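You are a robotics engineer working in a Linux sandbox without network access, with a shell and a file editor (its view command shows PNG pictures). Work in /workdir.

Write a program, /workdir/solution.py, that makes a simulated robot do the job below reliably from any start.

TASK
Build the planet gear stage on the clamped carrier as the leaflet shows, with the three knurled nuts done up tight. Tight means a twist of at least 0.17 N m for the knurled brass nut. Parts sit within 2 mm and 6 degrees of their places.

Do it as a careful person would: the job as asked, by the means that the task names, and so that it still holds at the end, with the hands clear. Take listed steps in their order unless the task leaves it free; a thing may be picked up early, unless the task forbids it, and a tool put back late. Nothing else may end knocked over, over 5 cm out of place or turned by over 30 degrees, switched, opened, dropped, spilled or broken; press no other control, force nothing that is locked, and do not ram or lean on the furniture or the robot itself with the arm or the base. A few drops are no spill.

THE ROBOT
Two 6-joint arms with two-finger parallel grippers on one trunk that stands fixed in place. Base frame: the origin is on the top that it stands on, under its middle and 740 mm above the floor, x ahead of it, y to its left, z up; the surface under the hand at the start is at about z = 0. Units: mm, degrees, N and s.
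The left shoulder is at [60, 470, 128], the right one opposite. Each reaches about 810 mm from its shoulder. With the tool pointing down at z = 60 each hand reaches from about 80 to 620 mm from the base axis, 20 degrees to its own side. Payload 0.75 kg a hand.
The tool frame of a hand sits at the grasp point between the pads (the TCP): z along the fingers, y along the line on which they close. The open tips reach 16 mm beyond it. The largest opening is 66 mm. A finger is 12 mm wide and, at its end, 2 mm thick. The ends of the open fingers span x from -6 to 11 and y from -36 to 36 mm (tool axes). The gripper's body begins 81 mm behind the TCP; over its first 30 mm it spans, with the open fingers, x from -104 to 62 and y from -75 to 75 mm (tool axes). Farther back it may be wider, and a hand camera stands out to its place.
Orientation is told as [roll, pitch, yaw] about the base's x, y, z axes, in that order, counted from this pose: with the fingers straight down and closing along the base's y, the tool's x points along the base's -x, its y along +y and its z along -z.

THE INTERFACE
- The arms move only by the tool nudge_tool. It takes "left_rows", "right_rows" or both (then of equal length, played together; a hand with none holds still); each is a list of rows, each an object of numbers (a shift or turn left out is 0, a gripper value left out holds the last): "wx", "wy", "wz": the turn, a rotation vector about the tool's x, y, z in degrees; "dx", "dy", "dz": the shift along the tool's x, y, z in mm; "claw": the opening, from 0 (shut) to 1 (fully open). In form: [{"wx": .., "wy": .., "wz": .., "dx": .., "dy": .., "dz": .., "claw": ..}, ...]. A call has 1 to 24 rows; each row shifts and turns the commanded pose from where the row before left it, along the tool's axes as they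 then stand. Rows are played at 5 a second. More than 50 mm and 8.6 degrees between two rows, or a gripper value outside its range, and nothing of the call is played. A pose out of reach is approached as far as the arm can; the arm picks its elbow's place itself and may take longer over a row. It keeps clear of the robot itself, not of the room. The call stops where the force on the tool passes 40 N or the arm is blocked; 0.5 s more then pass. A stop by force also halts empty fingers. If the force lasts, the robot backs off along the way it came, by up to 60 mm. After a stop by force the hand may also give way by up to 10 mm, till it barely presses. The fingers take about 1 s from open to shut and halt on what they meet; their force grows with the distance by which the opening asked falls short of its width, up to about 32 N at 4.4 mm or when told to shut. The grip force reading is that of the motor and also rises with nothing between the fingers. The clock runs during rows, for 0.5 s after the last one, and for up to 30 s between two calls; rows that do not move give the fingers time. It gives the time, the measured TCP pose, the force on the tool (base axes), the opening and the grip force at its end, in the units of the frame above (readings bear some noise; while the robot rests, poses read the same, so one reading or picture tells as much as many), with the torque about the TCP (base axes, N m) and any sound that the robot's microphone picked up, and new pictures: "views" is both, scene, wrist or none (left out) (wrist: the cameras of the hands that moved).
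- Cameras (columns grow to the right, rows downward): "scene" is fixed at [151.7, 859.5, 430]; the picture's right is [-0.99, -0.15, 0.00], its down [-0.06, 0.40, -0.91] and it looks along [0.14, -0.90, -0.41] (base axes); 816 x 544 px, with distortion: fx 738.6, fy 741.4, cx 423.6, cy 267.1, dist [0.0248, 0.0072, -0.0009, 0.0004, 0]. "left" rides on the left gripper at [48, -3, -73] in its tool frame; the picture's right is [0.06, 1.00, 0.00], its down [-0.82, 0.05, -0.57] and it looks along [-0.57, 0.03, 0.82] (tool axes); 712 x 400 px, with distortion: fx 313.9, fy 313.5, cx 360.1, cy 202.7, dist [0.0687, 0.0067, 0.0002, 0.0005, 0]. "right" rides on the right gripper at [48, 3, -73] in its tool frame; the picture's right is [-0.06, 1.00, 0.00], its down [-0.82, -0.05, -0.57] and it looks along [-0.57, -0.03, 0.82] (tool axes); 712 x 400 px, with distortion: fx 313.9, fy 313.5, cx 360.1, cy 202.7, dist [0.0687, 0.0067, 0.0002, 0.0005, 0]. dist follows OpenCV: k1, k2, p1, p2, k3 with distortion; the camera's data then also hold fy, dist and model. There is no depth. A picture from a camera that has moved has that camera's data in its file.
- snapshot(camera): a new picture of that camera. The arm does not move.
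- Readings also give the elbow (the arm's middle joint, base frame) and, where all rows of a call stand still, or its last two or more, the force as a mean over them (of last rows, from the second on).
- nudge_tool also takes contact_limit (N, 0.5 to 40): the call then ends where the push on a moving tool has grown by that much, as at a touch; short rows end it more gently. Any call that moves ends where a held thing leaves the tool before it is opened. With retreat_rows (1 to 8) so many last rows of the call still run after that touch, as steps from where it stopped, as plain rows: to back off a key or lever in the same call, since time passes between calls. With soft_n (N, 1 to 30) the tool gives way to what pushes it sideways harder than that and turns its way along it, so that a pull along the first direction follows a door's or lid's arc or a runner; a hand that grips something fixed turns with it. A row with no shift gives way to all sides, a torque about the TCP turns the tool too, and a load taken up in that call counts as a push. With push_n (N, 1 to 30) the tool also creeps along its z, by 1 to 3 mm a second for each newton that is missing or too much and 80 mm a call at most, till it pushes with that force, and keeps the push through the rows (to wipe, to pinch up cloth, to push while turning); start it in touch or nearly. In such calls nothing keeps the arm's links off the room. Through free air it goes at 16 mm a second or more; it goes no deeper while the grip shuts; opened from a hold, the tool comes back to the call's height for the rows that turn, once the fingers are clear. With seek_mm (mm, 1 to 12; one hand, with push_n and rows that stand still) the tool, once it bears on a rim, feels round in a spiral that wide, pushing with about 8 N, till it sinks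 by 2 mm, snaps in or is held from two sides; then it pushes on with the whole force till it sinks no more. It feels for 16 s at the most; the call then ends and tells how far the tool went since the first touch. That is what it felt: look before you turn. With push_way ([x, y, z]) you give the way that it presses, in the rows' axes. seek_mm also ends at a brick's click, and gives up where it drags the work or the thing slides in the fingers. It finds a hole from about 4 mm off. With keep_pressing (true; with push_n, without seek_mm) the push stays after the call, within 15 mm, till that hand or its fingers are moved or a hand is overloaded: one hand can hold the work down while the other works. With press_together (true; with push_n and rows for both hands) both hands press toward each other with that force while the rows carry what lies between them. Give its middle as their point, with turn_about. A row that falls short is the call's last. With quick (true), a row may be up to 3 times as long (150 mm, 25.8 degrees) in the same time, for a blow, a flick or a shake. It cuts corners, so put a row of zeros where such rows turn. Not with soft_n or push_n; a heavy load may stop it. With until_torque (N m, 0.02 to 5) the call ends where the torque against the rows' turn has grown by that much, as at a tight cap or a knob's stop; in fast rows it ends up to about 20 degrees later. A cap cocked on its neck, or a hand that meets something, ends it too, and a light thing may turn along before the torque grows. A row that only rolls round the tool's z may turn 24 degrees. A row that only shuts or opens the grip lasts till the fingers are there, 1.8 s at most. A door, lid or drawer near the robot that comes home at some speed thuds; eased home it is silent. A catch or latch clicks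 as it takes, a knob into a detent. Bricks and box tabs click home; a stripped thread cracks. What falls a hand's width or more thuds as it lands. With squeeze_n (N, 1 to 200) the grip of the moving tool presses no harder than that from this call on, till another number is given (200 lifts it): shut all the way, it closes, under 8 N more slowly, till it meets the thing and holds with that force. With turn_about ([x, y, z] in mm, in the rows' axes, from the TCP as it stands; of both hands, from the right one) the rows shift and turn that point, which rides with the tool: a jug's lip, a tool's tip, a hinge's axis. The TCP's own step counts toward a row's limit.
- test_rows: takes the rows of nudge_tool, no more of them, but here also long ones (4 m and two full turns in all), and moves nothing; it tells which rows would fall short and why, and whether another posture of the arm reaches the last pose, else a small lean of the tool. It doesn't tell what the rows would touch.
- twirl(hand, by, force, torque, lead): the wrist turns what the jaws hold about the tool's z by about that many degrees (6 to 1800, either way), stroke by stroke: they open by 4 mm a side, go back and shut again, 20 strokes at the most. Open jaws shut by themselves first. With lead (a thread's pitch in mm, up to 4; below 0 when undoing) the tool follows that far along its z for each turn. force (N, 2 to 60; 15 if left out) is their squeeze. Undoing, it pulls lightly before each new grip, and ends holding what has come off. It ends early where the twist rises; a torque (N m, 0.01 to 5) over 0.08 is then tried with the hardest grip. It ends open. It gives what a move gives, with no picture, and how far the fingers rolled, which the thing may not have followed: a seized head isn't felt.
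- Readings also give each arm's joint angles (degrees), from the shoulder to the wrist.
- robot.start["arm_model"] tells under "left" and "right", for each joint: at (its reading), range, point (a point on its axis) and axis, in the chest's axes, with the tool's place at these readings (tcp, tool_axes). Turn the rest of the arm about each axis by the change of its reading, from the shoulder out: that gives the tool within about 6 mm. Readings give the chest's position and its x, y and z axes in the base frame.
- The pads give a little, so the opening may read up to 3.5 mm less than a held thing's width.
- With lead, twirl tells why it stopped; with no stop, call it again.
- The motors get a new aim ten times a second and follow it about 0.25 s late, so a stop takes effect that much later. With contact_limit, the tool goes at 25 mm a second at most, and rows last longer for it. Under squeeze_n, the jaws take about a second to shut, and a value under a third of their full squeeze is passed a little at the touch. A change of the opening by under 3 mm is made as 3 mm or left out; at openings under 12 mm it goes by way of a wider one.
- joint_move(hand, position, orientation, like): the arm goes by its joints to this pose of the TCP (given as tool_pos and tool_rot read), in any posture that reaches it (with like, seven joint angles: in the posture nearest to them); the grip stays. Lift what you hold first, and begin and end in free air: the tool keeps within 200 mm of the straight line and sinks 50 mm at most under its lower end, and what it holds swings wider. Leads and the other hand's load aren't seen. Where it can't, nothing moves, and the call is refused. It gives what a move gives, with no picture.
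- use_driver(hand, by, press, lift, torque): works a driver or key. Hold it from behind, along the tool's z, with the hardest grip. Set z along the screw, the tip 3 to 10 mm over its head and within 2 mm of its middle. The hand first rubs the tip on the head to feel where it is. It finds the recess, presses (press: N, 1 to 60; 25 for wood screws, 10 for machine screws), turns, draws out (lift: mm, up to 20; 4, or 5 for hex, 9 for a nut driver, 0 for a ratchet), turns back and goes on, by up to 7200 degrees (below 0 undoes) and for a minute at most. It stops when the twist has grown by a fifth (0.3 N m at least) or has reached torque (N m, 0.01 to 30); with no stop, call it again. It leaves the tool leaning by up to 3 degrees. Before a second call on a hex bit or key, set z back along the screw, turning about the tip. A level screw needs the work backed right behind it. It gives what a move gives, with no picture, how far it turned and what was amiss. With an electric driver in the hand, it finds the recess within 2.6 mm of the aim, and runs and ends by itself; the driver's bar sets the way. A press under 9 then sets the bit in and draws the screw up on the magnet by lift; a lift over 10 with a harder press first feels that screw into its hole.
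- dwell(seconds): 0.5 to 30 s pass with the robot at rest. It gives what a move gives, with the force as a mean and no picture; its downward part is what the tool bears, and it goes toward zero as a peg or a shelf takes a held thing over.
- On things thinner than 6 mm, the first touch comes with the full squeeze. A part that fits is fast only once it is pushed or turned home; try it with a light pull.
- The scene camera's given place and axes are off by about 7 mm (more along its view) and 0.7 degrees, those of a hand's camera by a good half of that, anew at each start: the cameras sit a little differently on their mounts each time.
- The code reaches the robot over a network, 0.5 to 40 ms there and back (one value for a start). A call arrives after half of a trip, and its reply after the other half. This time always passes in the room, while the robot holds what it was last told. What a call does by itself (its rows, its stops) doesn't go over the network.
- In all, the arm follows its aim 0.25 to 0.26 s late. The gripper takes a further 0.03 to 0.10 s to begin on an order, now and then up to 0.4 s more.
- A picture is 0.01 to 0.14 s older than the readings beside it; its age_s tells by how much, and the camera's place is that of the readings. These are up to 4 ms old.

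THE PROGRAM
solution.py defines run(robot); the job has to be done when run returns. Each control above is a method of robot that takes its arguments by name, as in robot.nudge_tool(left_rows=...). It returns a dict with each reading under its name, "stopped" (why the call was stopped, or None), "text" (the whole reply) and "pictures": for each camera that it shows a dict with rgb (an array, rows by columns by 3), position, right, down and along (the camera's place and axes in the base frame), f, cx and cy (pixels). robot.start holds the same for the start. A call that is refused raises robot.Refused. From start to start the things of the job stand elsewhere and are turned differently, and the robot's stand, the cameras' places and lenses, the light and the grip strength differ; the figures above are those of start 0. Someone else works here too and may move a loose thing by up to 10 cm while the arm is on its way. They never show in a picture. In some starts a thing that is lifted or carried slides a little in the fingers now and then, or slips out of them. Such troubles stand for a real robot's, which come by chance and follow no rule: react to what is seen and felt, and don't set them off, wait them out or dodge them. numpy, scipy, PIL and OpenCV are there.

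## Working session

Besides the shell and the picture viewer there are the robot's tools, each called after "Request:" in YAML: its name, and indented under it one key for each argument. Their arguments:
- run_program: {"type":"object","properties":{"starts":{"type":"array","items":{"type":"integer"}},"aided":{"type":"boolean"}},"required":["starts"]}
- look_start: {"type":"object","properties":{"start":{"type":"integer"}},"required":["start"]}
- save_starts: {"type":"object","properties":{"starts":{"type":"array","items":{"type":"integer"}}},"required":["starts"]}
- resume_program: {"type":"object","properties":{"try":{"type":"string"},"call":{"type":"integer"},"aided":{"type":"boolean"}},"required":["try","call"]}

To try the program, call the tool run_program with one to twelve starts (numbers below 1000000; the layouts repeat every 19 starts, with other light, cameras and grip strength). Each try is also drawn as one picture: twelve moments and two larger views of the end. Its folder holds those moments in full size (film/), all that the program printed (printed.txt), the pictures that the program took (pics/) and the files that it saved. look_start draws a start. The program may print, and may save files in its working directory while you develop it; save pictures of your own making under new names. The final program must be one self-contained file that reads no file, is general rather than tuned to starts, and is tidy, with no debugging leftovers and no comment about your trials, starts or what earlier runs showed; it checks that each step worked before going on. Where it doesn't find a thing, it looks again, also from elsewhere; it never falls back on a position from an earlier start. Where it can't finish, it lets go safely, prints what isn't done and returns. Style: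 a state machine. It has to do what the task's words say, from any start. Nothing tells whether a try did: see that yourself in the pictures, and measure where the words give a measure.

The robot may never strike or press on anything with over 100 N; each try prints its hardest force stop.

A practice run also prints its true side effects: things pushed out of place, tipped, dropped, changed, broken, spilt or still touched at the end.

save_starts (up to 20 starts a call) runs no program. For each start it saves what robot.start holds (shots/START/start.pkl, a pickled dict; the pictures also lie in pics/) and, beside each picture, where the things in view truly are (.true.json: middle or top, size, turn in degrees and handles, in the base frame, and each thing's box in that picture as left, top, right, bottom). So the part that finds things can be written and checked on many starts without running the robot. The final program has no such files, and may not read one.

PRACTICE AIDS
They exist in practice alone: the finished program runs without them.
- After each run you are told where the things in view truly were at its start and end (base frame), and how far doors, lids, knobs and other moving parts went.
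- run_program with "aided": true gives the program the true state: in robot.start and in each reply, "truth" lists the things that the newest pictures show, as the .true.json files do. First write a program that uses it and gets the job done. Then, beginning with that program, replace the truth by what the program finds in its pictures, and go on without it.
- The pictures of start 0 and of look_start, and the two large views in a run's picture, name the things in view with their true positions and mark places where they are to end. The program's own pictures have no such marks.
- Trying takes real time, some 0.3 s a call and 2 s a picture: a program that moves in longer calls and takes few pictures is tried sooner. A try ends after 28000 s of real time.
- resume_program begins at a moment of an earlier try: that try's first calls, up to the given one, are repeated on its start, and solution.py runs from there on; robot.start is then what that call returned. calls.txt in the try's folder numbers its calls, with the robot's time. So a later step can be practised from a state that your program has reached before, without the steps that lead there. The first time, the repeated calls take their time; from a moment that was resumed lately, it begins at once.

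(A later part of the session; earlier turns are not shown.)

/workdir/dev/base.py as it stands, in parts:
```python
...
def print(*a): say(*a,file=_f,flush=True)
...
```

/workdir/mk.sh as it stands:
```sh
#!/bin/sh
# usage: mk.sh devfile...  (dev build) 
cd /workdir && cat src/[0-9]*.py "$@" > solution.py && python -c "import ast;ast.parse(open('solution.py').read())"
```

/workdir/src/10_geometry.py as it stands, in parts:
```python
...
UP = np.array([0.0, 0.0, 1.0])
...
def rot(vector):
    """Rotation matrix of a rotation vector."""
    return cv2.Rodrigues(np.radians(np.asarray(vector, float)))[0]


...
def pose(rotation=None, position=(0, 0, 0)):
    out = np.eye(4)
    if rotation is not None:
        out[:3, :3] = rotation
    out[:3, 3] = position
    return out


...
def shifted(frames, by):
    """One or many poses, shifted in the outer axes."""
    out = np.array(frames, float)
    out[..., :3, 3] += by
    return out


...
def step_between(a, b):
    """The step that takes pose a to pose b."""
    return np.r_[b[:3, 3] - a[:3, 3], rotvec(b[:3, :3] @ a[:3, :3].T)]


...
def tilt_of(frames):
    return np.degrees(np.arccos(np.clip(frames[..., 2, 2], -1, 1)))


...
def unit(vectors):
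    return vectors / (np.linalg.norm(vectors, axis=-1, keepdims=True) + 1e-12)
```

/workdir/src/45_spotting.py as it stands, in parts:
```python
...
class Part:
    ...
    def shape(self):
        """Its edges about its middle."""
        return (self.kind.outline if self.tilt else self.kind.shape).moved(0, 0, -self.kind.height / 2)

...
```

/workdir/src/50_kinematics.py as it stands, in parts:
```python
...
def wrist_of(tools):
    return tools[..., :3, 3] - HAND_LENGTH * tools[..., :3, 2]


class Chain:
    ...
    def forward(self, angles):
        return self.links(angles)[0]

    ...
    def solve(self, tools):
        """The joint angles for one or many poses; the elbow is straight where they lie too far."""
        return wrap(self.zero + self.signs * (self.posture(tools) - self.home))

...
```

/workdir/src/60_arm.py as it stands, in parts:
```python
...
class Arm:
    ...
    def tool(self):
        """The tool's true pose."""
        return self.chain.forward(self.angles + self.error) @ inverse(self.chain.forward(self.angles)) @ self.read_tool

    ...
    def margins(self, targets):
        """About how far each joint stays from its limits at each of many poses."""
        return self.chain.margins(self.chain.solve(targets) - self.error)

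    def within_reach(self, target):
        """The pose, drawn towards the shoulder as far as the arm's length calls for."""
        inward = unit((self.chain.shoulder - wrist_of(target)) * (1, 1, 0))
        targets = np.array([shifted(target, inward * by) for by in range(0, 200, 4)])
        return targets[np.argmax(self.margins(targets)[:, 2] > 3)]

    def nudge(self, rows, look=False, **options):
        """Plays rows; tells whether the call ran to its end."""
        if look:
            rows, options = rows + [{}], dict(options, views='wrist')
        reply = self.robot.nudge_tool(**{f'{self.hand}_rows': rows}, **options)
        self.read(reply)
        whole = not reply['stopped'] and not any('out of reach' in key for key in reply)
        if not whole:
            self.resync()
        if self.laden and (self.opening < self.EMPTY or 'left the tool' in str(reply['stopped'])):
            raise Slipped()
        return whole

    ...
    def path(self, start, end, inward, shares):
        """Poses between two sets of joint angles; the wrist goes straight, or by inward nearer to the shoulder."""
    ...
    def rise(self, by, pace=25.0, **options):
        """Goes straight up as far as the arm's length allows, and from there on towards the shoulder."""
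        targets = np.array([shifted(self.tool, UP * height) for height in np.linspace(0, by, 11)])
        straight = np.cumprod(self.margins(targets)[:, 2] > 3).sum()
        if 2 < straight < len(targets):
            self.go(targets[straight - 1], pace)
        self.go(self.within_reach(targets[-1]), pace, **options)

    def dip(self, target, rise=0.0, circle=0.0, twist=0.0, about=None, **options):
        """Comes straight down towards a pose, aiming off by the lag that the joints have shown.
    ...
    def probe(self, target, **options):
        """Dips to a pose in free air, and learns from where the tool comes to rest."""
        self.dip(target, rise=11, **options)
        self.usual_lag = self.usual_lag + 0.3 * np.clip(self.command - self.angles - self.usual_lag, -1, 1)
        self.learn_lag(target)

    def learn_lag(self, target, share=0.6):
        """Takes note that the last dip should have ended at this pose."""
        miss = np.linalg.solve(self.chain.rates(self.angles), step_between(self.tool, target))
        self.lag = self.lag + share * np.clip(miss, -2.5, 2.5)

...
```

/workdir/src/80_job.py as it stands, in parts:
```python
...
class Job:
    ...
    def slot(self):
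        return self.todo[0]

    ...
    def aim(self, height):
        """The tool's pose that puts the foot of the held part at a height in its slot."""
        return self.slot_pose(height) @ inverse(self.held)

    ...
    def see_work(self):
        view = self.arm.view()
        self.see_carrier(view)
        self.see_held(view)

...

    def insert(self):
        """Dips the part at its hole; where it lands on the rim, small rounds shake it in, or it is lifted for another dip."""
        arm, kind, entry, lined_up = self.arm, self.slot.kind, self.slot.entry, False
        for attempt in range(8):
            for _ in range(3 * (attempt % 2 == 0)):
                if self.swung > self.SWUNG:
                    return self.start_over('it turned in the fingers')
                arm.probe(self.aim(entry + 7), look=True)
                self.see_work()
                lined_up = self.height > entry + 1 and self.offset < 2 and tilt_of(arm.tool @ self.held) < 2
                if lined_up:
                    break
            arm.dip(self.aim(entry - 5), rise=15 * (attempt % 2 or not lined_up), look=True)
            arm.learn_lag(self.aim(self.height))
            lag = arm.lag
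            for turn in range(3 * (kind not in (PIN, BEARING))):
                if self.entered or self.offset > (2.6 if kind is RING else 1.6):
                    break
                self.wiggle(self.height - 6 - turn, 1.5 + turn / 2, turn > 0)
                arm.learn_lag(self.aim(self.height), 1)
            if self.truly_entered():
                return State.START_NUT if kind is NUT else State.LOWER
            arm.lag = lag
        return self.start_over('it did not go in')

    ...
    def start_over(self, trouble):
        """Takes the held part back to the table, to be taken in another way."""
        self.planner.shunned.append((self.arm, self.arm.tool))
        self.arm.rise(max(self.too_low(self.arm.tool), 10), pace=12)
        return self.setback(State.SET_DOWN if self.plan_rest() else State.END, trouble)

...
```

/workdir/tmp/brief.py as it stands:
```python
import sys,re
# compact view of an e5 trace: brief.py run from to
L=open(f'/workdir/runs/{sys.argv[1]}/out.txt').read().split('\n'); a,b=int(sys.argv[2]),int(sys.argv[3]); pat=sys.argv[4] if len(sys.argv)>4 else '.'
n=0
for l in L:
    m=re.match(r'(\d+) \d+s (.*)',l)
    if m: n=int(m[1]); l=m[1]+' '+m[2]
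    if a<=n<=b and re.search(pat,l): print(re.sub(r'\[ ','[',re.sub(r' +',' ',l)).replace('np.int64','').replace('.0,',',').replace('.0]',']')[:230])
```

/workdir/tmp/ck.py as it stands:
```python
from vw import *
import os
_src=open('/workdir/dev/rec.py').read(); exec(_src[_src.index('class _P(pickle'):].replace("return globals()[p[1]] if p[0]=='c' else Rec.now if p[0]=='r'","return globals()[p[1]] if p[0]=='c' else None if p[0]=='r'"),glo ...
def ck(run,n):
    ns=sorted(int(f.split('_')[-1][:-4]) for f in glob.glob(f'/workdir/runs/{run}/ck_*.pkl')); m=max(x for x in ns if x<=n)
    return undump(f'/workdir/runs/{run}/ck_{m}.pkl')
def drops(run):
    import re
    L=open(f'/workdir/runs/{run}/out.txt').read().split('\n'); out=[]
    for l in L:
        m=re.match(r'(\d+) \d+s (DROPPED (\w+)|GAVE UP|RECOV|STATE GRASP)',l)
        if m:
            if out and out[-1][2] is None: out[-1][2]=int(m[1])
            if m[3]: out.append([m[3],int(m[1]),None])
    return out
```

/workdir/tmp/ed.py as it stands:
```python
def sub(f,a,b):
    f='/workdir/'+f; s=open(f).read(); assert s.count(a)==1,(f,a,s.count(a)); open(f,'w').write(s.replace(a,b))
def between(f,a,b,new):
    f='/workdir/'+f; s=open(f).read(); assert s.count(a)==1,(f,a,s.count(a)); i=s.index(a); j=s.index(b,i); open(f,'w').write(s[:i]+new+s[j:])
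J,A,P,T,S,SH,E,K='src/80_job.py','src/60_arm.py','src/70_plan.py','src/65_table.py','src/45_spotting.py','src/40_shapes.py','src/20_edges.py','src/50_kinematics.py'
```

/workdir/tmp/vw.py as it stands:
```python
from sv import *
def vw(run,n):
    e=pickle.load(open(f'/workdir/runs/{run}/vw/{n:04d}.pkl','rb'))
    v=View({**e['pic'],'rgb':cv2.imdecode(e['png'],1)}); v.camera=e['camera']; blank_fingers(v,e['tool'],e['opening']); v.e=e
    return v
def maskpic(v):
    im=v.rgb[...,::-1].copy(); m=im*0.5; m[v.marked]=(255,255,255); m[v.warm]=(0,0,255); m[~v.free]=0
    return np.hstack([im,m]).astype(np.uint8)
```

Request:
resume_program:
  try: "020_start116"
  call: 676
  aided: true

```text
start 116: the program ran to its end; ended at 2006 s after 68 calls; force stops 3, the hardest at 40 N; side effects: none; picture: runs/029_start116/film.png
truly, at the start (base frame, mm): planet pin middle [165.0, -21.0, 20.0], turned 149.0 degrees; flanged bronze bush middle [-41.0, 176.0, 10.0], turned -106.0 degrees; planet gear middle [330.0, -45.0, 8.0], turned 22.0 degrees; planet pin middle [248.0, 136.0, 20.0], turned -141.0 degrees; flanged bronze bush middle [97.0, 5.0, 10.0], turned 170.0 degrees; planet gear middle [371.0, 105.0, 8.0], turned -149.0 degrees; planet pin middle [398.0, 242.0, 20.0], turned 141.0 degrees; flanged bronze bush middle [134.0, 246.0, 10.0], turned -23.0 degrees; planet gear middle [46.0, 140.0, 8.0], turned 93.0 degrees; toothed ring gear middle [78.0, -265.0, 9.0], turned -42.0 degrees; sun gear shaft middle [238.0, -336.0, 27.0], turned 75.0 degrees; carrier top plate middle [457.0, -315.0, 9.0], turned 145.0 degrees; sun shaft bearing middle [392.0, -76.0, 4.0], turned 46.0 degrees; knurled brass nut middle [275.0, -167.0, 11.0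], turned -97.0 degrees; knurled brass nut middle [348.0, -171.0, 11.0], turned -21.0 degrees; knurled brass nut middle [260.0, -212.0, 11.0], turned -38.0 degrees
truly, at the end (base frame, mm): planet pin middle [165.0, -21.0, 20.0], turned 149.0 degrees; flanged bronze bush middle [-41.0, 176.0, 10.0], turned -106.0 degrees; planet gear middle [262.0, -23.0, 32.0], turned 126.0 degrees; flanged bronze bush middle [374.0, -371.0, 10.0], turned -139.0 degrees; planet gear middle [371.0, 105.0, 8.0], turned -149.0 degrees; planet pin middle [398.0, 242.0, 20.0], turned 141.0 degrees; flanged bronze bush middle [134.0, 246.0, 10.0], turned -23.0 degrees; planet gear middle [46.0, 140.0, 8.0], turned 93.0 degrees; toothed ring gear middle [237.0, -26.0, 33.0], turned -153.0 degrees; sun gear shaft middle [342.0, -179.0, 27.0], turned -126.0 degrees; carrier top plate middle [180.0, -119.0, 18.0], turned -76.0 degrees; sun shaft bearing middle [232.0, -24.0, 28.0], turned -121.0 degrees; knurled brass nut middle [275.0, -167.0, 11.0], turned -97.0 degrees; knurled brass nut middle [249.0, 0.0, 63.0], turned 20.0 degrees; knurled brass nut middle [257.0, -225.0, 11.0], turned -25.0 degrees; safety goggles middle [592.0, 424.0, 37.0], turned -102.0 degrees
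Not done: plate. Stopped at the plate, as the right hand cannot reach [236. -22. 158.].
413 2006
```

```bash
cd /workdir; python tmp/brief.py 029_start116 676 760 | cut -c1-170 | head -150
```

```text
676 TODO ['plate']
676 STATE LOST 15
677 grip 0 -> 0.0
678 grip 38 -> 38.1
678 STATE SEARCH 15
678 STATE INSPECT 15
680 leads [(0.58, [245, -167], 0.0), (0.23, [208, -97], 10.0)]
680 truly [([258, -169, 27], 30, -133.0)]
682 EXAMINED plate cant [-11.3 -23.8] heading 20 [260.4 -161.4 27.6] level 19.1 score 0.21 truly [([258, -169, 27], 30, -133.0)]
682 STATE SEARCH 15
682 STATE INSPECT 15
684 leads [(0.86, [263, -164], 0.0)]
684 truly [([258, -169, 27], 30, -133.0)]
686 EXAMINED plate cant [1.6 -30.2] heading -46 [257.5 -167.4 25.1] level 16.6 score 0.56 truly [([258, -169, 27], 30, -133.0)]
686 STATE CHOOSE 15
686 PLAN plate right cost 2.2 at [257.5 -167.4] tilt 0 score 2.00 lean 22 span 32 
686 STATE APPROACH 15
688 lying True 0.41 [257.2 -167.8 24.9] -47 [([258, -169, 27], 30, -133.0)]
689 lying True 0.23 [257.7 -167.4 24.8] -47 [([258, -169, 27], 30, -133.0)]
689 STATE GRASP 15
690 dip r [-0.4 1.4 1.4] F [0.2 0.3 4.7]
690 lying True 0.20 [257.7 -167. 24.9] -46 [([258, -169, 27], 30, -133.0)]
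691 grip 0 -> 33.5
692 held 0.42/0.45 n528 [-0.5 -0.2 -1.2 0.9 -0. -0.2] h 57.7 sw 1
692 STATE CARRY 15
693 see car 0.51 n216 [-0. -0.1 0. -0. ] 
693 held 0.42/0.43 n535 [0.5 -0.1 -0.3 -0.7 0.3 0.5] h 34.4 sw 1
694 see car 0.46 n217 [0. -0.3 0. -0. ] 
694 held 0.45/0.45 n537 [0.1 -0. -0.1 0.1 -0.1 -0. ] h 14.5 sw 1
694 STATE INSERT 15
695 dip r [0.6 -0.2 1.4] h 8.4 off 0.7 tilt 0.2 F [1.1 1.7 7.3]
695 see car 0.42 n246 [0. -0.2 0.1 -0. ] 
695 held 0.45/0.45 n720 [-1.1 0.1 -0.4 -0.1 -2.8 0.4] h 8.5 sw 2
696 dip r [0.3 -0.4 0.1] h 7.1 off 0.6 tilt 0.3 F [1.5 3.4 9.1]
696 see car 0.42 n267 [0.1 -0.1 0.1 -0. ] 
696 held 0.27/0.48 n634 [-1.4 0.1 -0.1 -0.9 -7.6 0.3] h 6.9 sw 10
697 dip r [-0.3 -0.7 -1.8] h 5.2 off 0.8 tilt 0.1 F [1.6 4.6 8.6]
697 see car 0.39 n345 [0.3 0.3 -0.1 0. ] 
697 held 0.25/0.50 n667 [-2.7 -0. -0.4 0.3 -15.8 -0. ] h 4.9 sw 26
697 SETBACK 2 the right hand cannot reach [237. -14. 80.] at [234.4 -18.6 91.5]
697 STATE BACK_OFF 15
699 STATE SET_DOWN 15
701 held 0.53/0.53 n667 [-0.3 0.1 0.6 0.1 -0.5 0.2] h -39.0 sw 26
702 dip [0.2 0.1 0.3] F [1.1 0.1 4.9]
703 grip 51 -> 51.1
704 SETBACK 3 it could not be set down so that a hand can fit it at [163.2 -212.6 61.2]
704 SET 0 [152. -208.]
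704 STATE CHOOSE 15
704 PLAN plate right cost 1.8 at [152.3 -208. ] tilt 0 score 1.00 lean 0 span 32 
704 STATE APPROACH 15
706 see part 0.75 n354 [0.1 1.3 -0.2 -0. ] TRUE [152. -209.] [0, 17] t0 y179.0
707 see part 0.55 n651 [-0.3 0.3 -0.5 0. ] TRUE [152. -209.] [0, 17] t0 y179.0
707 STATE GRASP 15
708 dip r [0.5 0.1 1.3] F [1.3 0.4 4.1]
708 see part 0.45 n771 [-0.3 -0.2 -0.5 -0. ] TRUE [152. -209.] [0, 17] t0 y179.0
709 dip r [0.2 0.1 0.7] F [1.4 1. 3.8]
710 grip 0 -> 33.5
711 held 0.44/0.47 n311 [-0.2 -0.1 0.5 0.1 -0.6 -0.4] h 37.2 sw 1
711 STATE CARRY 15
712 see car 0.55 n193 [-0.1 0.1 0. -0. ] 
712 held 0.42/0.42 n552 [0.5 -0.2 -0.6 -0.2 0.5 0.6] h 34.5 sw 0
713 see car 0.48 n189 [0.1 -0.2 0.1 -0. ] 
713 held 0.45/0.46 n457 [0.1 0.1 -0.1 0.2 -0.1 0. ] h 12.3 sw 0
713 STATE INSERT 15
714 dip r [-0.5 -0.1 -0. ] h 7.0 off 0.4 tilt 0.2 F [0.5 0.4 7.7]
714 see car 0.47 n184 [0.1 -0.2 0.1 -0. ] 
714 held 0.31/0.44 n596 [-1.6 0. 0.1 0. -8.4 -0.1] h 6.9 sw 9
715 dip r [0.6 -1.4 0.2] h 7.2 off 1.6 tilt 0.3 F [1.5 2.8 8.8]
715 see car 0.41 n257 [0.1 -0.1 -0. -0. ] 
715 held 0.42/0.44 n684 [-1.5 0. -0.1 -0.2 -5.4 -0.2] h 7.1 sw 14
716 dip r [-0.7 -0.3 -1.2] h 5.8 off 0.8 tilt 0.2 F [1.1 1.1 9.4]
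716 see car 0.38 n304 [-0. 0.1 -0. -0. ] 
716 held 0.22/0.50 n662 [-2.3 -0. 0.1 0.2 -15.7 -0.5] h 5.1 sw 30
716 SETBACK 4 the right hand cannot reach [237. -14. 80.] at [234.2 -18.3 92. ]
716 STATE BACK_OFF 15
718 STATE SET_DOWN 15
720 held 0.52/0.52 n682 [-0.3 0.1 0.6 -0.1 0. 0.1] h -39.4 sw 30
721 dip [1.2 1.2 0. ] F [1.1 -0.8 6. ]
722 grip 51 -> 51.1
723 SETBACK 5 it could not be set down so that a hand can fit it at [164.5 -210. 61.5]
723 SET 0 [152. -208.]
723 STATE CHOOSE 15
723 PLAN plate right cost 2.2 at [153.3 -206.8] tilt 0 score 1.00 lean 0 span 32 
723 STATE APPROACH 15
725 see part 0.72 n364 [0.4 0.6 -0.1 -0. ] TRUE [154. -208.] [0, 17] t0 y59.0
726 see part 0.48 n651 [-0. 0.2 -0.5 0. ] TRUE [154. -208.] [0, 17] t0 y59.0
726 STATE GRASP 15
727 dip r [0.4 1.7 0.3] F [0.4 0.8 4.1]
727 see part 0.44 n765 [0.1 0.3 -0.3 0.1] TRUE [154. -208.] [0, 17] t0 y59.0
728 grip 0 -> 33.2
729 held 0.46/0.47 n512 [-0.1 -0. 0.5 0.1 -0.6 -0.3] h 37.1 sw 1
729 STATE CARRY 15
731 see car 0.37 n188 [0. 0. -0. 0.] 
731 held 0.42/0.39 n550 [-0. -0. -0.2 0. 0.1 0.7] h 34.0 sw 1
732 see car 0.36 n221 [-0.1 0.1 0. 0. ] 
732 held 0.44/0.39 n492 [0. -0. -0.1 -0. 0.1 -0.3] h 13.2 sw 0
732 STATE INSERT 15
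733 dip r [0.7 0. 0.5] h 7.5 off 0.7 tilt 0.2 F [0.5 -0.7 6.5]
733 see car 0.34 n258 [-0.1 0.1 -0.1 -0. ] 
733 held 0.27/0.43 n469 [1.7 0.2 -0.8 0.3 6.2 0.5] h 8.4 sw 6
734 dip r [0.9 0.1 2.4] h 9.4 off 0.9 tilt 0.1 F [1.5 3.3 14.2]
734 see car 0.34 n215 [0.1 -0.1 -0.1 0. ] 
734 held 0.41/0.43 n580 [0.4 0. -0.1 -0. 2.8 0.3] h 9.7 sw 9
735 dip r [0.3 0.1 2.9] h 9.9 off 0.4 tilt 0.1 F [2.1 1.9 15.3]
735 see car 0.33 n202 [0.1 -0.1 -0.1 -0. ] 
735 held 0.40/0.40 n158 [0.3 0. 0.2 0.1 2.2 0.1] h 9.8 sw 11
736 dip r [-0.4 -1.1 12.3] h 7.3 off 0.9 tilt 0.7 F [-0.8 -4.3 28. ]
737 dip c [-0.9 -0. 5.8] h 7.1 off 1.0 tilt 0.4 F [-3.7 -9.6 16.5]
738 dip ct [-2.5 0.9 7.2] h 7.3 off 2.5 tilt 0.3 F [-3.4 -8.3 18.1]
739 held 0.15/0.38 n179 [2.4 0. 1. 0.1 14.8 -0.3] h 5.9 sw 26
740 dip r [1.3 -2. 12.3] h 7.3 off 2.3 tilt 0.2 F [3.6 -1.5 27.3]
740 held 0.13/0.46 n270 [2. -0.2 0.6 -0.3 14.7 0.2] h 5.9 sw 40
740 SETBACK 6 the right hand cannot reach [236. -22. 138.] at [236.4 -22.1 95.7]
740 STATE BACK_OFF 15
740 SETBACK 7 the right hand cannot reach [236. -22. 158.] at [236.4 -22.1 95.7]
740 STATE BACK_OFF 15
740 SETBACK 8 the right hand cannot reach [236. -22. 158.] at [236.4 -22.1 95.7]
740 STATE BACK_OFF 15
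740 SETBACK 9 the right hand cannot reach [236. -22. 158.] at [236.4 -22.1 95.7]
740 STATE BACK_OFF 15
740 SETBACK 10 the right hand cannot reach [236. -22. 158.] at [236.4 -22.1 95.7]
740 STATE BACK_OFF 15
740 SETBACK 11 the right hand cannot reach [236. -22. 158.] at [236.4 -22.1 95.7]
740 STATE BACK_OFF 15
740 SETBACK 12 the right hand cannot reach [236. -22. 158.] at [236.4 -22.1 95.7]
740 STATE BACK_OFF 15
740 SETBACK 13 the right hand cannot reach [236. -22. 158.] at [236.4 -22.1 95.7]
740 STATE BACK_OFF 15
740 SETBACK 14 the right hand cannot reach [236. -22. 158.] at [236.4 -22.1 95.7]
740 STATE BACK_OFF 15
740 SETBACK 15 the right hand cannot reach [236. -22. 158.] at [236.4 -22.1 95.7]
740 STATE BACK_OFF 15
740 SETBACK 16 the right hand cannot reach [236. -22. 158.] at [236.4 -22.1 95.7]
740 STATE BACK_OFF 15
740 SETBACK 17 the right hand cannot reach [236. -22. 158.] at [236.4 -22.1 95.7]
740 STATE BACK_OFF 15
740 SETBACK 18 the right hand cannot reach [236. -22. 158.] at [236.4 -22.1 95.7]
740 STATE BACK_OFF 15
740 SETBACK 19 the right hand cannot reach [236. -22. 158.] at [236.4 -22.1 95.7]
740 STATE BACK_OFF 15
740 SETBACK 20 the right hand cannot reach [236. -22. 158.] at [236.4 -22.1 95.7]
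740 STATE BACK_OFF 15
740 SETBACK 21 the right hand cannot reach [236. -22. 158.] at [236.4 -22.1 95.7]
740 STATE BACK_OFF 15
740 SETBACK 22 the right hand cannot reach [236. -22. 158.] at [236.4 -22.1 95.7]
740 STATE BACK_OFF 15
740 SETBACK 23 the right hand cannot reach [236. -22. 158.] at [236.4 -22.1 95.7]
740 STATE BACK_OFF 15
740 SETBACK 24 the right hand cannot reach [236. -22. 158.] at [236.4 -22.1 95.7]
744 END 1 the right hand cannot reach [236. -22. 158.]
```

```bash
cd /workdir; sed -n 1,84p src/50_kinematics.py; grep -n "within_reach" src/*
```

```text
# ---------------------------------------------------------------- kinematics and calibration

HANDS = ('left', 'right')
JOINTS = [0, 1, 3, 4, 5, 6]     # waist, shoulder, elbow, forearm roll, wrist pitch, wrist roll
HAND_LENGTH = 199.7             # from the wrist to the TCP


def wrist_of(tools):
    return tools[..., :3, 3] - HAND_LENGTH * tools[..., :3, 2]


class Chain:
    """The kinematics of one arm, for joint angles as its motors read them."""

    LOW = np.array([-60.0, -70.0, 20.0, -110.0, 12.0, -168.0])
    HIGH = np.array([76.5, 64.0, 165.0, 110.0, 118.0, 168.0])     # farther in, the waist meets the trunk

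    def __init__(self, start, hand):
        model = start['arm_model'][hand]
        chest = pose(np.array(start['chest axes']).T, start['chest position'])
        self.zero = np.array(model['at'])[JOINTS]
        self.axes = unit(np.array(model['axis'])[JOINTS]) @ chest[:3, :3].T
        self.points = apply(chest, np.array(model['point'])[JOINTS])
        self.tool = chest @ pose(Rotation.from_matrix(np.array(model['tool_axes']).T).as_matrix(), model['tcp'])
        self.shoulder = self.points[1]
        self.upper, self.lower = norm(self.points[2] - self.shoulder), norm(wrist_of(self.tool) - self.points[2])
        self.home = self.posture(self.tool)
        self.signs = np.sign(wrap(self.posture(self.forward(self.zero + 1)) - self.home))

    def links(self, angles):
        """The tool's pose, and each joint's axis and a point on it."""
        frame, axes, points = np.eye(4), [], []
        for axis, point, turn in zip(self.axes, self.points, angles - self.zero):
            axes.append(frame[:3, :3] @ axis)
            points.append(frame[:3, :3] @ point + frame[:3, 3])
            rotation = rot(axis * turn)
            frame = frame @ pose(rotation, point - rotation @ point)
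        return frame @ self.tool, np.array(axes), np.array(points)

    def forward(self, angles):
        return self.links(angles)[0]

    def rates(self, angles, about=None):
        """The tool's step (told about a point, else the TCP) for a degree of each joint."""
        tool, axes, points = self.links(angles)
        about = tool[:3, 3] if about is None else about
        return np.vstack([np.radians(np.cross(axes, about - points)).T, axes.T])

    def load(self, angles):
        """About the torque (N m) that the arm's own weight puts on each joint."""
        tool, axes, points = self.links(angles)
        wrist = wrist_of(tool)
        masses = [(1, 0.8, 0.3 * points[1] + 0.7 * points[2]), (2, 0.73, 0.37 * points[2] + 0.63 * wrist),
                  (5, 0.57, wrist + 92 * tool[:3, 2])]
        return np.array([sum(axes[joint] @ np.cross(at - points[joint], -0.00981 * mass * UP)
                             for last, mass, at in masses if joint <= last) for joint in range(6)])

    def posture(self, tools):
        """The angles between the links, elbow up, for one or many poses of the tool."""
        reach = wrist_of(tools) - self.shoulder
        out, length = unit(reach * (1, 1, 0)), np.linalg.norm(reach, axis=-1)
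        bend = np.arccos(np.clip((length ** 2 - self.upper ** 2 - self.lower ** 2) / (2 * self.upper * self.lower), -1, 1))
        rise = (np.arcsin(reach[..., 2] / length)
                + np.arctan2(self.lower * np.sin(bend), self.upper + self.lower * np.cos(bend)))
        fore = out * np.cos(rise - bend)[..., None] + UP * np.sin(rise - bend)[..., None]
        side, along, across = np.cross(UP, out), tools[..., :3, 2], tools[..., :3, 1]
        hinge = unit(np.cross(fore, along))
        return np.degrees(np.stack([np.arctan2(out[..., 1], out[..., 0]), rise, bend,
                                    np.arctan2(dot(np.cross(side, hinge), fore), dot(side, hinge)),
                                    np.arccos(np.clip(dot(fore, along), -1, 1)),
                                    np.arctan2(dot(np.cross(hinge, across), along), dot(hinge, across))], -1))

    def solve(self, tools):
        """The joint angles for one or many poses; the elbow is straight where they lie too far."""
        return wrap(self.zero + self.signs * (self.posture(tools) - self.home))

    def margins(self, angles):
        return np.minimum(angles - self.LOW, self.HIGH - angles)

    def room_to_roll(self, angles, way):
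        """How far the wrist can turn on clockwise (way 1) or back (way -1)."""
        return self.HIGH[5] - way * self.signs[5] * angles[..., 5]


src/60_arm.py:78:    def within_reach(self, target):
src/60_arm.py:161:        self.go(self.within_reach(targets[-1]), pace, **options)
src/80_job.py:200:        over = arm.within_reach(shifted(target, UP * self.too_low(target) * descends))
src/80_job.py:204:            arm.go(arm.within_reach(target), pace=20, look=look)
src/80_job.py:390:        self.arm.go(self.arm.within_reach(self.aim(self.slot.clear)), pace=15, look=True)
src/80_job.py:618:        arm.go(arm.within_reach(shifted(top, 22 * UP)), pace=15, opening=kind.straddle)
```

```bash
cd /workdir; cat > tmp/e2.py <<'EOF'
from ed import *
between(A,"    def within_reach(self, target):","    def nudge(",'''    def within_reach(self, target):
        """The pose, drawn towards the shoulder and turned as far as the arm's length and its joints' limits call for."""
        inward = unit((self.chain.shoulder - wrist_of(target)) * (1, 1, 0))
        targets = np.array([shifted(target, inward * by) for by in range(0, 200, 4)])
        target = targets[np.argmax(self.margins(targets)[:, 2] > 3)]
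        for _ in range(8):
            if self.margins(target)[3:].min() < 0:
                angles = np.clip(self.chain.solve(target) - self.error, self.chain.LOW + 1, self.chain.HIGH - 1)
                target = pose(self.chain.forward(angles + self.error)[:3, :3], target[:3, 3])
        return target

''')
sub(A,"straight = np.cumprod(self.margins(targets)[:, 2] > 3).sum()","straight = np.cumprod((self.margins(targets) > (-1, -1, 3, 0, 0, 0)).all(-1)).sum()")
sub(A,'''"""Goes straight up as far as the arm's length allows, and from there on towards the shoulder."""''','''"""Goes straight up as far as the arm can, and from there on as nearly so as it can."""''')
between(J,"    def insert(self):","            arm.learn_lag(self.aim(self.height))\n",'''    def line_up(self):
        """Brings the held part just over its hole; tells whether it hangs true there."""
        for _ in range(3):
            if self.swung > self.SWUNG:
                break
            self.arm.probe(self.aim(self.slot.entry + 7), look=True)
            self.see_work()
            if self.height > self.slot.entry + 1 and self.offset < 2 and tilt_of(self.arm.tool @ self.held) < 2:
                return True
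        return False

    def insert(self):
        """Dips the part at its hole; where it lands on the rim, small rounds shake it in, or it is lifted for another dip."""
        arm, kind = self.arm, self.slot.kind
        for attempt in range(8):
            lined_up = attempt % 2 == 0 and self.line_up()
            if self.swung > self.SWUNG:
                return self.start_over('it turned in the fingers')
            arm.dip(self.aim(self.slot.entry - 5), rise=15 * (not lined_up), look=True)
''')
EOF
cd tmp && python e2.py && cd .. && ./mk.sh && python - <<'EOF'
import sys; sys.path.insert(0,'tmp')
from ck import *
j=ck('029_start116',738); a=j.arm; print(j.state, a.angles, a.tool[:3,3])
import pickle
# tool leaning like at call 740
t=j.aim(j.slot.entry)
for lean in (0,-10,10,-20,20,30,-30,40,-40):
    tt=shifted(t@pose(rot([0,lean,0])),UP*80)
    w=a.within_reach(tt); print(lean,a.margins(tt).round(),a.margins(w).round(1),step_between(tt,w).round(1))
EOF
```

```text
State.CARRY [ 69.  -11.3 122.9   0.9  68.5  57.8] [ 156.46 -202.27  124.61]
0 [  8.  41.  49. 110.  30.  14.] [  8.4  41.1  49.5 109.5  30.2  14.3] [0. 0. 0. 0. 0. 0.]
-10 [ 10.  34.  38. 105.  17.  13.] [ 10.4  33.8  38.1 104.8  17.2  12.8] [0. 0. 0. 0. 0. 0.]
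10 [  6.  47.  60. 105.  43.  18.] [  6.2  47.4  59.7 105.1  42.7  17.5] [0. 0. 0. 0. 0. 0.]
-20 [ 12.  25.  24. 100.   3.  13.] [ 12.   25.1  24.5 100.1   3.4  13.1] [0. 0. 0. 0. 0. 0.]
20 [ 4. 53. 69. 98. 51. 23.] [ 3.8 52.6 69.1 98.1 51.4 23. ] [0. 0. 0. 0. 0. 0.]
30 [ 1. 57. 67. 88. 40. 32.] [ 1.3 56.7 67.2 88.2 40.5 31.8] [0. 0. 0. 0. 0. 0.]
-30 [ 13.  12.   3.  94. -14.  17.] [14.3 31.1 34.8 95.  13.1 12.5] [ 0.   0.   0.  13.3 -5.2 -3.8]
40 [-1. 60. 59. 74. 31. 46.] [-1.3 59.6 59.4 73.7 31.4 45.6] [0. 0. 0. 0. 0. 0.]
-40 [ 15.   4.  -8.  85. -25.  23.] [16.4 33.9 41.1 89.7 13.1 12.7] [ -9.  -17.8   0.   18.1  -7.3  -7.5]
```

```bash
cd /workdir; cat > tmp/e3.py <<'EOF'
from ed import *
between(A,"        for _ in range(8):\n            if self.margins(target)[3:]","        return target\n",'''        for _ in range(20):
            angles = self.chain.solve(target) - self.error
            past = (angles - np.clip(angles, self.chain.LOW, self.chain.HIGH)) * (0, 0, 0, 1, 1, 1)
            if past.any():
                target = pose(self.chain.forward(angles - 1.5 * np.sign(past) + self.error)[:3, :3], target[:3, 3])
''')
EOF
cd tmp && python e3.py && cd .. && ./mk.sh && python - <<'EOF'
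import sys; sys.path.insert(0,'tmp')
from ck import *
j=ck('029_start116',738); a=j.arm; print(j.state, a.angles, a.tool[:3,3])
t=j.aim(j.slot.entry)
for lean in (0,-20,-25,-30,-40):
    tt=shifted(t@pose(rot([0,lean,0])),UP*80)
    w=a.within_reach(tt); print(lean,a.margins(tt).round(),a.margins(w).round(1),step_between(tt,w).round(1))
EOF
python tmp/brief.py 024_start147 40 62 | cut -c1-170; ls runs/024_start147/ck_[45]?.pkl
```

```text
State.CARRY [ 69.  -11.3 122.9   0.9  68.5  57.8] [ 156.46 -202.27  124.61]
0 [  8.  41.  49. 110.  30.  14.] [  8.4  41.1  49.5 109.5  30.2  14.3] [0. 0. 0. 0. 0. 0.]
-20 [ 12.  25.  24. 100.   3.  13.] [ 12.   25.1  24.5 100.1   3.4  13.1] [0. 0. 0. 0. 0. 0.]
-25 [13. 20. 16. 97. -4. 14.] [12.9 23.3 21.9 97.6  0.9 13.6] [ 0.   0.   0.   2.6 -1.  -0.6]
-30 [ 13.  12.   3.  94. -14.  17.] [13.9 23.2 22.  94.9  0.9 14. ] [ 0.   0.   0.   6.4 -2.5 -1.8]
-40 [ 15.   4.  -8.  85. -25.  23.] [15.6 26.6 30.  90.3  1.6 14.2] [ -9.  -17.8   0.   11.1  -4.7  -4.3]
40 dip [-1.1 -3.5 1.1] h -6.5 off 0.6 tilt 0.2 F [2.2 -4. 4.6]
40 held 0.61/0.63 n58 [-0.9 -0. -0.1 0. -1.5 0. ] h -6.3 sw 1
40 STATE LOWER 0
41 dip [-0.8 -0.8 -1.6] h -12.6 off 1.4 tilt 0.5 F [-6. 8. 1.7]
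42 dip [-0.7 -0.9 0. ] h -12.6 off 1.3 tilt 0.3 F [-5.8 7.1 2.1]
42 held 0.50/0.66 n95 [-17.8 1.2 -6.9 -0.6 -30.2 -1.4] h -6.1 sw 32
43 SETBACK 1 it jammed on its way down at [367.7 73.3 136.1]
43 STATE CARRY 0
44 SETBACK 2 it turned in the fingers at [368.9 71.7 144.6]
44 STATE SET_DOWN 0
46 held 0.62/0.69 n113 [-0. -0.1 0.1 0.1 0.1 0.3] h 1.5 sw 32
47 dip [1.7 0.2 0.9] F [-0.2 0.1 2.3]
48 grip 27 -> 26.7
49 SETBACK 3 it could not be set down so that a hand can fit it at [222.9 142.7 75.1]
49 SET 0 [216. 144.]
49 STATE CHOOSE 0
49 PLAN pin left cost 0.0 at [217.8 144.3] tilt 0 score 1.00 lean 0 span 10 
49 STATE APPROACH 0
51 see part 0.34 n62 [-0. -0.1 0. -0. ] TRUE [208. 144.] [-1, 11] t90 y102.0
52 see part 0.15 n101 [0.5 0.5 -0.5 0.1] TRUE [208. 144.] [-1, 11] t90 y102.0
52 SETBACK 4 it was not where it had been seen at [225.6 149.8 66.9]
52 STATE SEARCH 0
54 leads [(1.1, [256, 63], 0.0), (0.55, [213, 145], 0.0), (0.86, [279, 139], 10.0)]
54 truly [([208, 144, 5], 90, 102.0)]
54 STATE INSPECT 0
55 leads [(1.49, [213, 145], 0.0), (0.86, [279, 139], 10.0), (0.91, [267, 79], 0.0)]
55 truly [([208, 144, 5], 90, 102.0)]
56 EXAMINED pin 0 heading 0 [268.8 79.3 19.5] level 0.0 score 0.57 truly [([208, 144, 5], 90, 102.0)]
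56 STATE SEARCH 0
56 STATE INSPECT 0
57 leads [(0.86, [279, 139], 10.0), (1.14, [213, 146], 0.0)]
57 truly [([208, 144, 5], 90, 102.0)]
58 EXAMINED pin 90 heading 15 [212.7 145.2 5. ] level 0.0 score 0.70 truly [([208, 144, 5], 90, 102.0)]
58 STATE CHOOSE 0
58 PLAN pin left cost 8.2 at [212.7 145.2] tilt 90 score 2.00 lean 40 span 10 -> [216. 208.] tilt 0 lean 50
58 STATE APPROACH 0
60 lying True 0.28 [202.1 143.2 5. ] 12 [([208, 144, 5], 90, 102.0)]
61 lying True 0.29 [204.2 144.2 5. ] 12 [([208, 144, 5], 90, 102.0)]
61 STATE GRASP 0
62 dip r [1.2 0.9 0.7] F [0.3 -0.5 4. ]
62 lying True 0.23 [196.6 143.5 5. ] 9 [([208, 144, 5], 90, 102.0)]
runs/024_start147/ck_43.pkl
runs/024_start147/ck_44.pkl
runs/024_start147/ck_49.pkl
runs/024_start147/ck_54.pkl
runs/024_start147/ck_56.pkl
runs/024_start147/ck_58.pkl
```

```bash
cd /workdir; ls runs/024_start147/ov | head -70 | tr '\n' ' '; cat tmp/crops.py; grep -n "slip\|slid" runs/024_start147/printed.txt | head; python tmp/brief.py 024_start147 30 43 | cut -c1-170
```

```text
0031_part.jpg 0032_part.jpg 0033_part.jpg 0036_held.jpg 0037_held.jpg 0038_held.jpg 0039_held.jpg 0040_held.jpg 0042_held.jpg 0046_held.jpg 0051_part.jpg 0052_part.jpg 0056_side.jpg 0056_top.jpg 0058_side.jpg 0058_top.jpg 0060_lying.jpg 0061_lying.jpg 0062_lying.jpg 0066_held.jpg 0070_held.jpg 0076_side.jpg 0076_top.jpg 0078_lying.jpg 0079_lying.jpg 0080_lying.jpg 0083_held.jpg 0087_held.jpg 0093_side.jpg 0093_top.jpg 0097_side.jpg 0097_top.jpg 0099_lying.jpg 0100_lying.jpg 0101_lying.jpg 0104_held.jpg 0108_held.jpg 0114_side.jpg 0114_top.jpg 0116_lying.jpg 0117_lying.jpg 0118_lying.jpg 0121_held.jpg 0125_held.jpg 0131_side.jpg 0131_top.jpg 0133_lying.jpg 0134_lying.jpg 0135_lying.jpg 0138_held.jpg 0142_held.jpg 0148_side.jpg 0148_top.jpg 0150_lying.jpg 0151_lying.jpg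 0152_lying.jpg 0155_held.jpg 0158_held.jpg 0164_side.jpg 0164_top.jpg 0166_lying.jpg 0167_lying.jpg 0168_lying.jpg 0171_held.jpg 0175_held.jpg 0181_side.jpg 0181_top.jpg 0183_lying.jpg 0184_lying.jpg 0185_lying.jpg import sys,cv2,numpy as np
def crop(f,size=300,out=250):
    im=cv2.imread(f); m=((im[...,1]>200)&(im[...,0]<90)&(im[...,2]<90))|((im[...,2]>200)&(im[...,0]<70)&(im[...,1]<70))
    c=np.median(np.argwhere(m),0)[::-1] if m.any() else np.array(im.shape[1::-1])/2
    return cv2.resize(cv2.getRectSubPix(im,(size,size),(float(c[0]),float(c[1]))),(out,out),interpolation=cv2.INTER_AREA)
T=[]
for a in sys.argv[1:]:
    run,ns=a.split(':')
    for n in ns.split(','):
        t=np.hstack([crop(f'/workdir/runs/{run}/ov/{int(n):04d}_{k}.jpg') for k in('top','side')]); cv2.putText(t,run[-3:]+':'+n,(4,16),0,.5,(0,255,255),1); T.append(t)
while len(T)%3: T.append(T[0]*0)
cv2.imwrite('/workdir/tmp/a.png',np.vstack([np.hstack(T[i:i+3]) for i in range(0,len(T),3)]))
31 see part 0.53 n60 [-0.1 0.1 -0. -0. ] TRUE [197. 149.] [0, 39] t0 y9.0
32 see part 0.81 n101 [0.1 0.1 -0.2 0. ] TRUE [197. 149.] [0, 39] t0 y9.0
32 STATE GRASP 0
33 dip r [-0.6 -1.6 1.5] F [0.4 -1.4 4. ]
33 see part 0.84 n123 [0.1 -0. -0.1 -0. ] TRUE [197. 149.] [0, 39] t0 y9.0
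34 dip r [-0.1 0.1 0.5] F [0.3 -1.7 3.3]
35 grip 0 -> 8.5
36 held 0.79/0.79 n59 [-0.2 -0.1 0.1 0.2 -0.3 0. ] h 75.9 sw 0
36 STATE CARRY 0
37 see car 0.65 n441 [0.3 -0. -0.5 -0. ] 
37 held 0.80/0.82 n59 [-0.1 0.1 0.2 -0. -0.1 -0. ] h 72.0 sw 0
38 see car 0.64 n429 [0.1 0. -0. -0. ] 
38 held 0.85/0.87 n59 [-0.1 0.1 0.2 -0.1 0. -0. ] h 46.6 sw 0
38 STATE INSERT 0
39 dip r [-0.7 0.4 0.2] h 7.2 off 0.9 tilt 0.1 F [1.5 -1.2 3.8]
39 see car 0.60 n430 [0. 0.1 -0. -0. ] 
39 held 0.75/0.77 n58 [0.1 -0. -0.2 -0. 0.2 0. ] h 7.4 sw 0
39 STRESS [0.5 3.4 -2.5]
40 dip [-1.1 -3.5 1.1] h -6.5 off 0.6 tilt 0.2 F [2.2 -4. 4.6]
40 held 0.61/0.63 n58 [-0.9 -0. -0.1 0. -1.5 0. ] h -6.3 sw 1
40 STATE LOWER 0
41 dip [-0.8 -0.8 -1.6] h -12.6 off 1.4 tilt 0.5 F [-6. 8. 1.7]
42 dip [-0.7 -0.9 0. ] h -12.6 off 1.3 tilt 0.3 F [-5.8 7.1 2.1]
42 held 0.50/0.66 n95 [-17.8 1.2 -6.9 -0.6 -30.2 -1.4] h -6.1 sw 32
43 SETBACK 1 it jammed on its way down at [367.7 73.3 136.1]
43 STATE CARRY 0
```

```bash
cd /workdir; rm -f tmp/a.png; python - <<'EOF'
import cv2,numpy as np
T=[cv2.imread(f'runs/024_start147/ov/{n}.jpg') for n in ('0040_held','0042_held','0046_held')]
print([t.shape for t in T])
cv2.imwrite('tmp/a.png',np.hstack([cv2.resize(t,(520,int(520*t.shape[0]/t.shape[1]))) for t in T]))
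EOF
```

```text
[(800, 1424, 3), (800, 1424, 3), (800, 1424, 3)]
```

View /workdir/tmp/a.png

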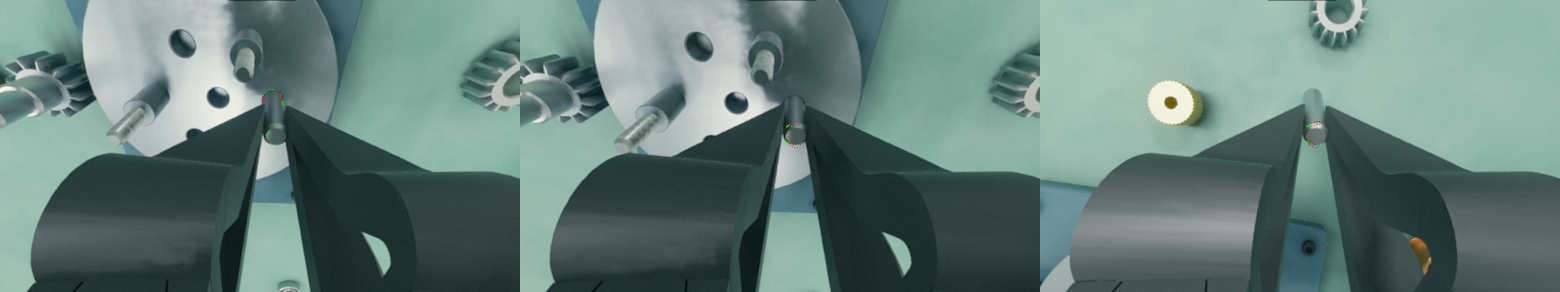

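```bash
cd /workdir; cat tmp/vw.py; cat tmp/sl.py | head -40; sed -n 1,31p dev/rec.py; ls runs/024_start147 | head; ls runs/024_start147/pics | head -5; sed -n 1,95p src/20_edges.py
```

```text
from sv import *
def vw(run,n):
    e=pickle.load(open(f'/workdir/runs/{run}/vw/{n:04d}.pkl','rb'))
    v=View({**e['pic'],'rgb':cv2.imdecode(e['png'],1)}); v.camera=e['camera']; blank_fingers(v,e['tool'],e['opening']); v.e=e
    return v
def maskpic(v):
    im=v.rgb[...,::-1].copy(); m=im*0.5; m[v.marked]=(255,255,255); m[v.warm]=(0,0,255); m[~v.free]=0
    return np.hstack([im,m]).astype(np.uint8)
import re,glob
names='pin pin pin bush bush bush planet planet planet ring sun plate bearing nut nut nut'.split()
for f in sorted(glob.glob('runs/*/out.txt')):
    st=None; o=[]
    for l in open(f):
        m=re.search(r'STATE (\w+) (\d+)',l)
        if m: st=(m[1],names[min(int(m[2]),15)])
        if 'slipped from' in l and st: o.append(f"{st[1]}:{st[0][:5]}:{l.split()[0]}:z{re.findall(r'[-0-9.]+',l)[-1]}")
    if o: print(f[5:-8],' '.join(o))
import pickle, time, os, sys
np.set_printoptions(precision=1,suppress=True,linewidth=200)
_f=open('out.txt','w') if '/runs/' in os.getcwd() else sys.stdout
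class Rec:
    now=None
    def __init__(s,robot,n=0):
        s.r=robot; s.n=n; s.Refused=robot.Refused; s.start=robot.start; s.log=[('start',{},s.strip(robot.start))]; s.t=0; s.t0=time.time(); s.last=dict(robot.start); Rec.now=s
    def strip(s,o): return {**o,'pictures':{a:{x:y for x,y in b.items() if x!='rgb'} for a,b in o.get('pictures',{}).items()}}
    def __getattr__(s,n):
        if n.startswith('__'): raise AttributeError(n)
        def f(**k):
            o=getattr(s.r,n)(**k); s.n+=1; s.log.append((n,k,s.strip(o))); s.t=o.get('t',s.t); s.last.update(o); return o
        return f
    def __reduce__(s): return (_rec,())
    def save(s): pickle.dump(s.log,open('log.pkl','wb'))
def _rec(): return Rec.now
def trace(*a):
    r=Rec.now; _f.write('%d %.0fs '%(r.n,r.t)+' '.join('%.2f'%x if isinstance(x,float) else str(x) for x in a)+'\n'); _f.flush()
def shot(name,view,items):
    im=(255*(np.clip(view.rgb[...,::-1],0,255)/255)**.75).astype(np.uint8); im=cv2.resize(im,None,fx=2,fy=2,interpolation=cv2.INTER_CUBIC)
    for it in items:
        p,t,w=view.edges(*it)
        if len(p)==0: continue
        off,tr,_=view.match(it[1],p,t,w,2)
        for (u,v),t in zip(view.project(apply(it[1],p))*2+.5,tr/w): cv2.circle(im,(int(u*16),int(v*16)),12,(0,255,0) if t>.4 else (0,0,255),-1,cv2.LINE_AA,4)
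    os.makedirs('ov',exist_ok=True); cv2.imwrite('ov/%04d_%s.jpg'%(Rec.now.n,name),im)
NAMES={'planet pin':'pin','flanged bronze bush':'bush','planet gear':'planet','toothed ring gear':'ring','sun gear shaft':'sun','carrier top plate':'plate','sun shaft bearing':'bearing','knurled brass nut':'nut'}
def truth(name,near,within=40):
    T=[t for t in Rec.now.last.get('truth',[]) if NAMES.get(t['name'])==name and norm(np.subtract(t['centre'][:2],near[:2]))<within]
    if not T: return None
    t=min(T,key=lambda t:norm(np.subtract(t['centre'][:2],near[:2]))); return (t['centre'],t['foot_top_z'],t['tilt'],t['yaw'])
calls.txt
ck_104.pkl
ck_111.pkl
ck_114.pkl
ck_121.pkl
ck_128.pkl
ck_131.pkl
ck_138.pkl
ck_145.pkl
ck_148.pkl
000_left.json
000_left.png
000_right.json
000_right.png
000_scene.json
# ---------------------------------------------------------------- pictures and edge fitting

class Shape:
    """Edges of a thing in its own frame, and the upright tubes that make it opaque.

    rims: (x, y, radius, z, arc, weight), where arc says which half shows as an edge.
    sides: (x, y, radius, z0, z1, weight), the outlines of upright cylinders.
    lines: (from, to, facing, weight), seen only from the side that facing points to.
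    tubes: (x, y, inner radius, outer radius, z0, z1).
    """

    ALL, NEAR, FAR = 0, 1, -1

    def __init__(self, rims=(), sides=(), lines=(), tubes=()):
        self.rims, self.sides, self.lines = list(rims), list(sides), list(lines)
        self.tubes = np.array(list(tubes), float).reshape(-1, 6)

    def moved(self, x, y, z, yaw=0.0):
        frame = upright(x, y, z, yaw)

        def xy(item):
            return tuple(apply(frame, [item[0], item[1], 0])[:2])

        return Shape([(*xy(r), r[2], r[3] + z, *r[4:]) for r in self.rims],
                     [(*xy(s), s[2], s[3] + z, s[4] + z, s[5]) for s in self.sides],
                     [(apply(frame, a), apply(frame, b), frame[:3, :3] @ n, w) for a, b, n, w in self.lines],
                     [(*xy(t), t[2], t[3], t[4] + z, t[5] + z) for t in self.tubes])

    def __add__(self, other):
        return Shape(self.rims + other.rims, self.sides + other.sides, self.lines + other.lines,
                     np.vstack([self.tubes, other.tubes]))

    def samples(self, eye, spacing):
        """Points, tangents and weights along the edges, for a camera at eye."""
        out = []
        for x, y, radius, z, arc, weight in self.rims:
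            angles = np.linspace(0, 2 * np.pi, max(12, int(6.3 * radius / spacing)), endpoint=False)
            outward = np.c_[np.cos(angles), np.sin(angles), 0 * angles]
            if arc:
                outward = outward[arc * outward[:, :2] @ unit(eye[:2] - (x, y)) > -0.1]
            out.append((outward * radius + (x, y, z), np.cross(UP, outward), weight))
        lines = [(a, b, weight) for a, b, facing, weight in self.lines if np.dot(facing, eye - a) >= 0]
        for x, y, radius, z0, z1, weight in self.sides:
            away = eye[:2] - (x, y)
            if norm(away) > 1.2 * radius:
                half = np.degrees(np.arccos(radius / norm(away)))
                for sign in (-1, 1):
                    foot = polar(radius, bearing_of(away) + sign * half) + (x, y)
                    lines.append(((*foot, z0), (*foot, z1), weight))
        for a, b, weight in lines:
            along = np.subtract(b, a)
            count = max(2, int(norm(along) / spacing))
            shares = (np.arange(count)[:, None] + 0.5) / count
            out.append((a + shares * along, np.tile(unit(along), (count, 1)), weight))
        return (np.vstack([o[0] for o in out]), np.vstack([o[1] for o in out]),
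                np.concatenate([np.full(len(o[0]), float(o[2])) for o in out]))

    def hides(self, points, eye, margin=-0.25):
        """Which of the points lie behind a tube, grown by margin, for a camera at eye."""
        hidden = np.zeros(len(points), bool)
        ray = eye - points
        rise = np.where(abs(ray[:, 2]) < 1e-6, 1e-6, ray[:, 2])
        flat = (ray[:, :2] ** 2).sum(1) + 1e-9
        for x, y, inner, outer, z0, z1 in self.tubes:
            a, b = (z0 - margin - points[:, 2]) / rise, (z1 + margin - points[:, 2]) / rise
            enter, leave = np.maximum(np.minimum(a, b), 0), np.minimum(np.maximum(a, b), 1)
            start = points[:, :2] - (x, y)
            closest = np.clip(-(start * ray[:, :2]).sum(1) / flat, enter, leave)
            near, first, last = (np.linalg.norm(start + t[:, None] * ray[:, :2], axis=1)
                                 for t in (closest, enter, leave))
            hidden |= (leave > enter) & (near < outer + margin) & (np.maximum(first, last) > inner - margin)
        return hidden

    def gap(self, points):
        """How near each point comes to a tube."""
        gap = np.full(points.shape[:-1], np.inf)
        for x, y, inner, outer, z0, z1 in self.tubes:
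            radius = np.hypot(points[..., 0] - x, points[..., 1] - y)
            aside = np.maximum(radius - outer, inner - radius) if inner else radius - outer
            over = np.maximum(points[..., 2] - z1, z0 - points[..., 2])
            gap = np.minimum(gap, np.hypot(aside.clip(0), over.clip(0)) + np.minimum(np.maximum(aside, over), 0))
        return gap


SCORE = attrgetter('score')


@dataclass
class Fit:
    pose: np.ndarray
    score: float          # share of the visible edge points that lie on an edge of the picture
    count: int            # number of visible edge points
    info: np.ndarray      # what the edges alone tell about a step of the pose
```

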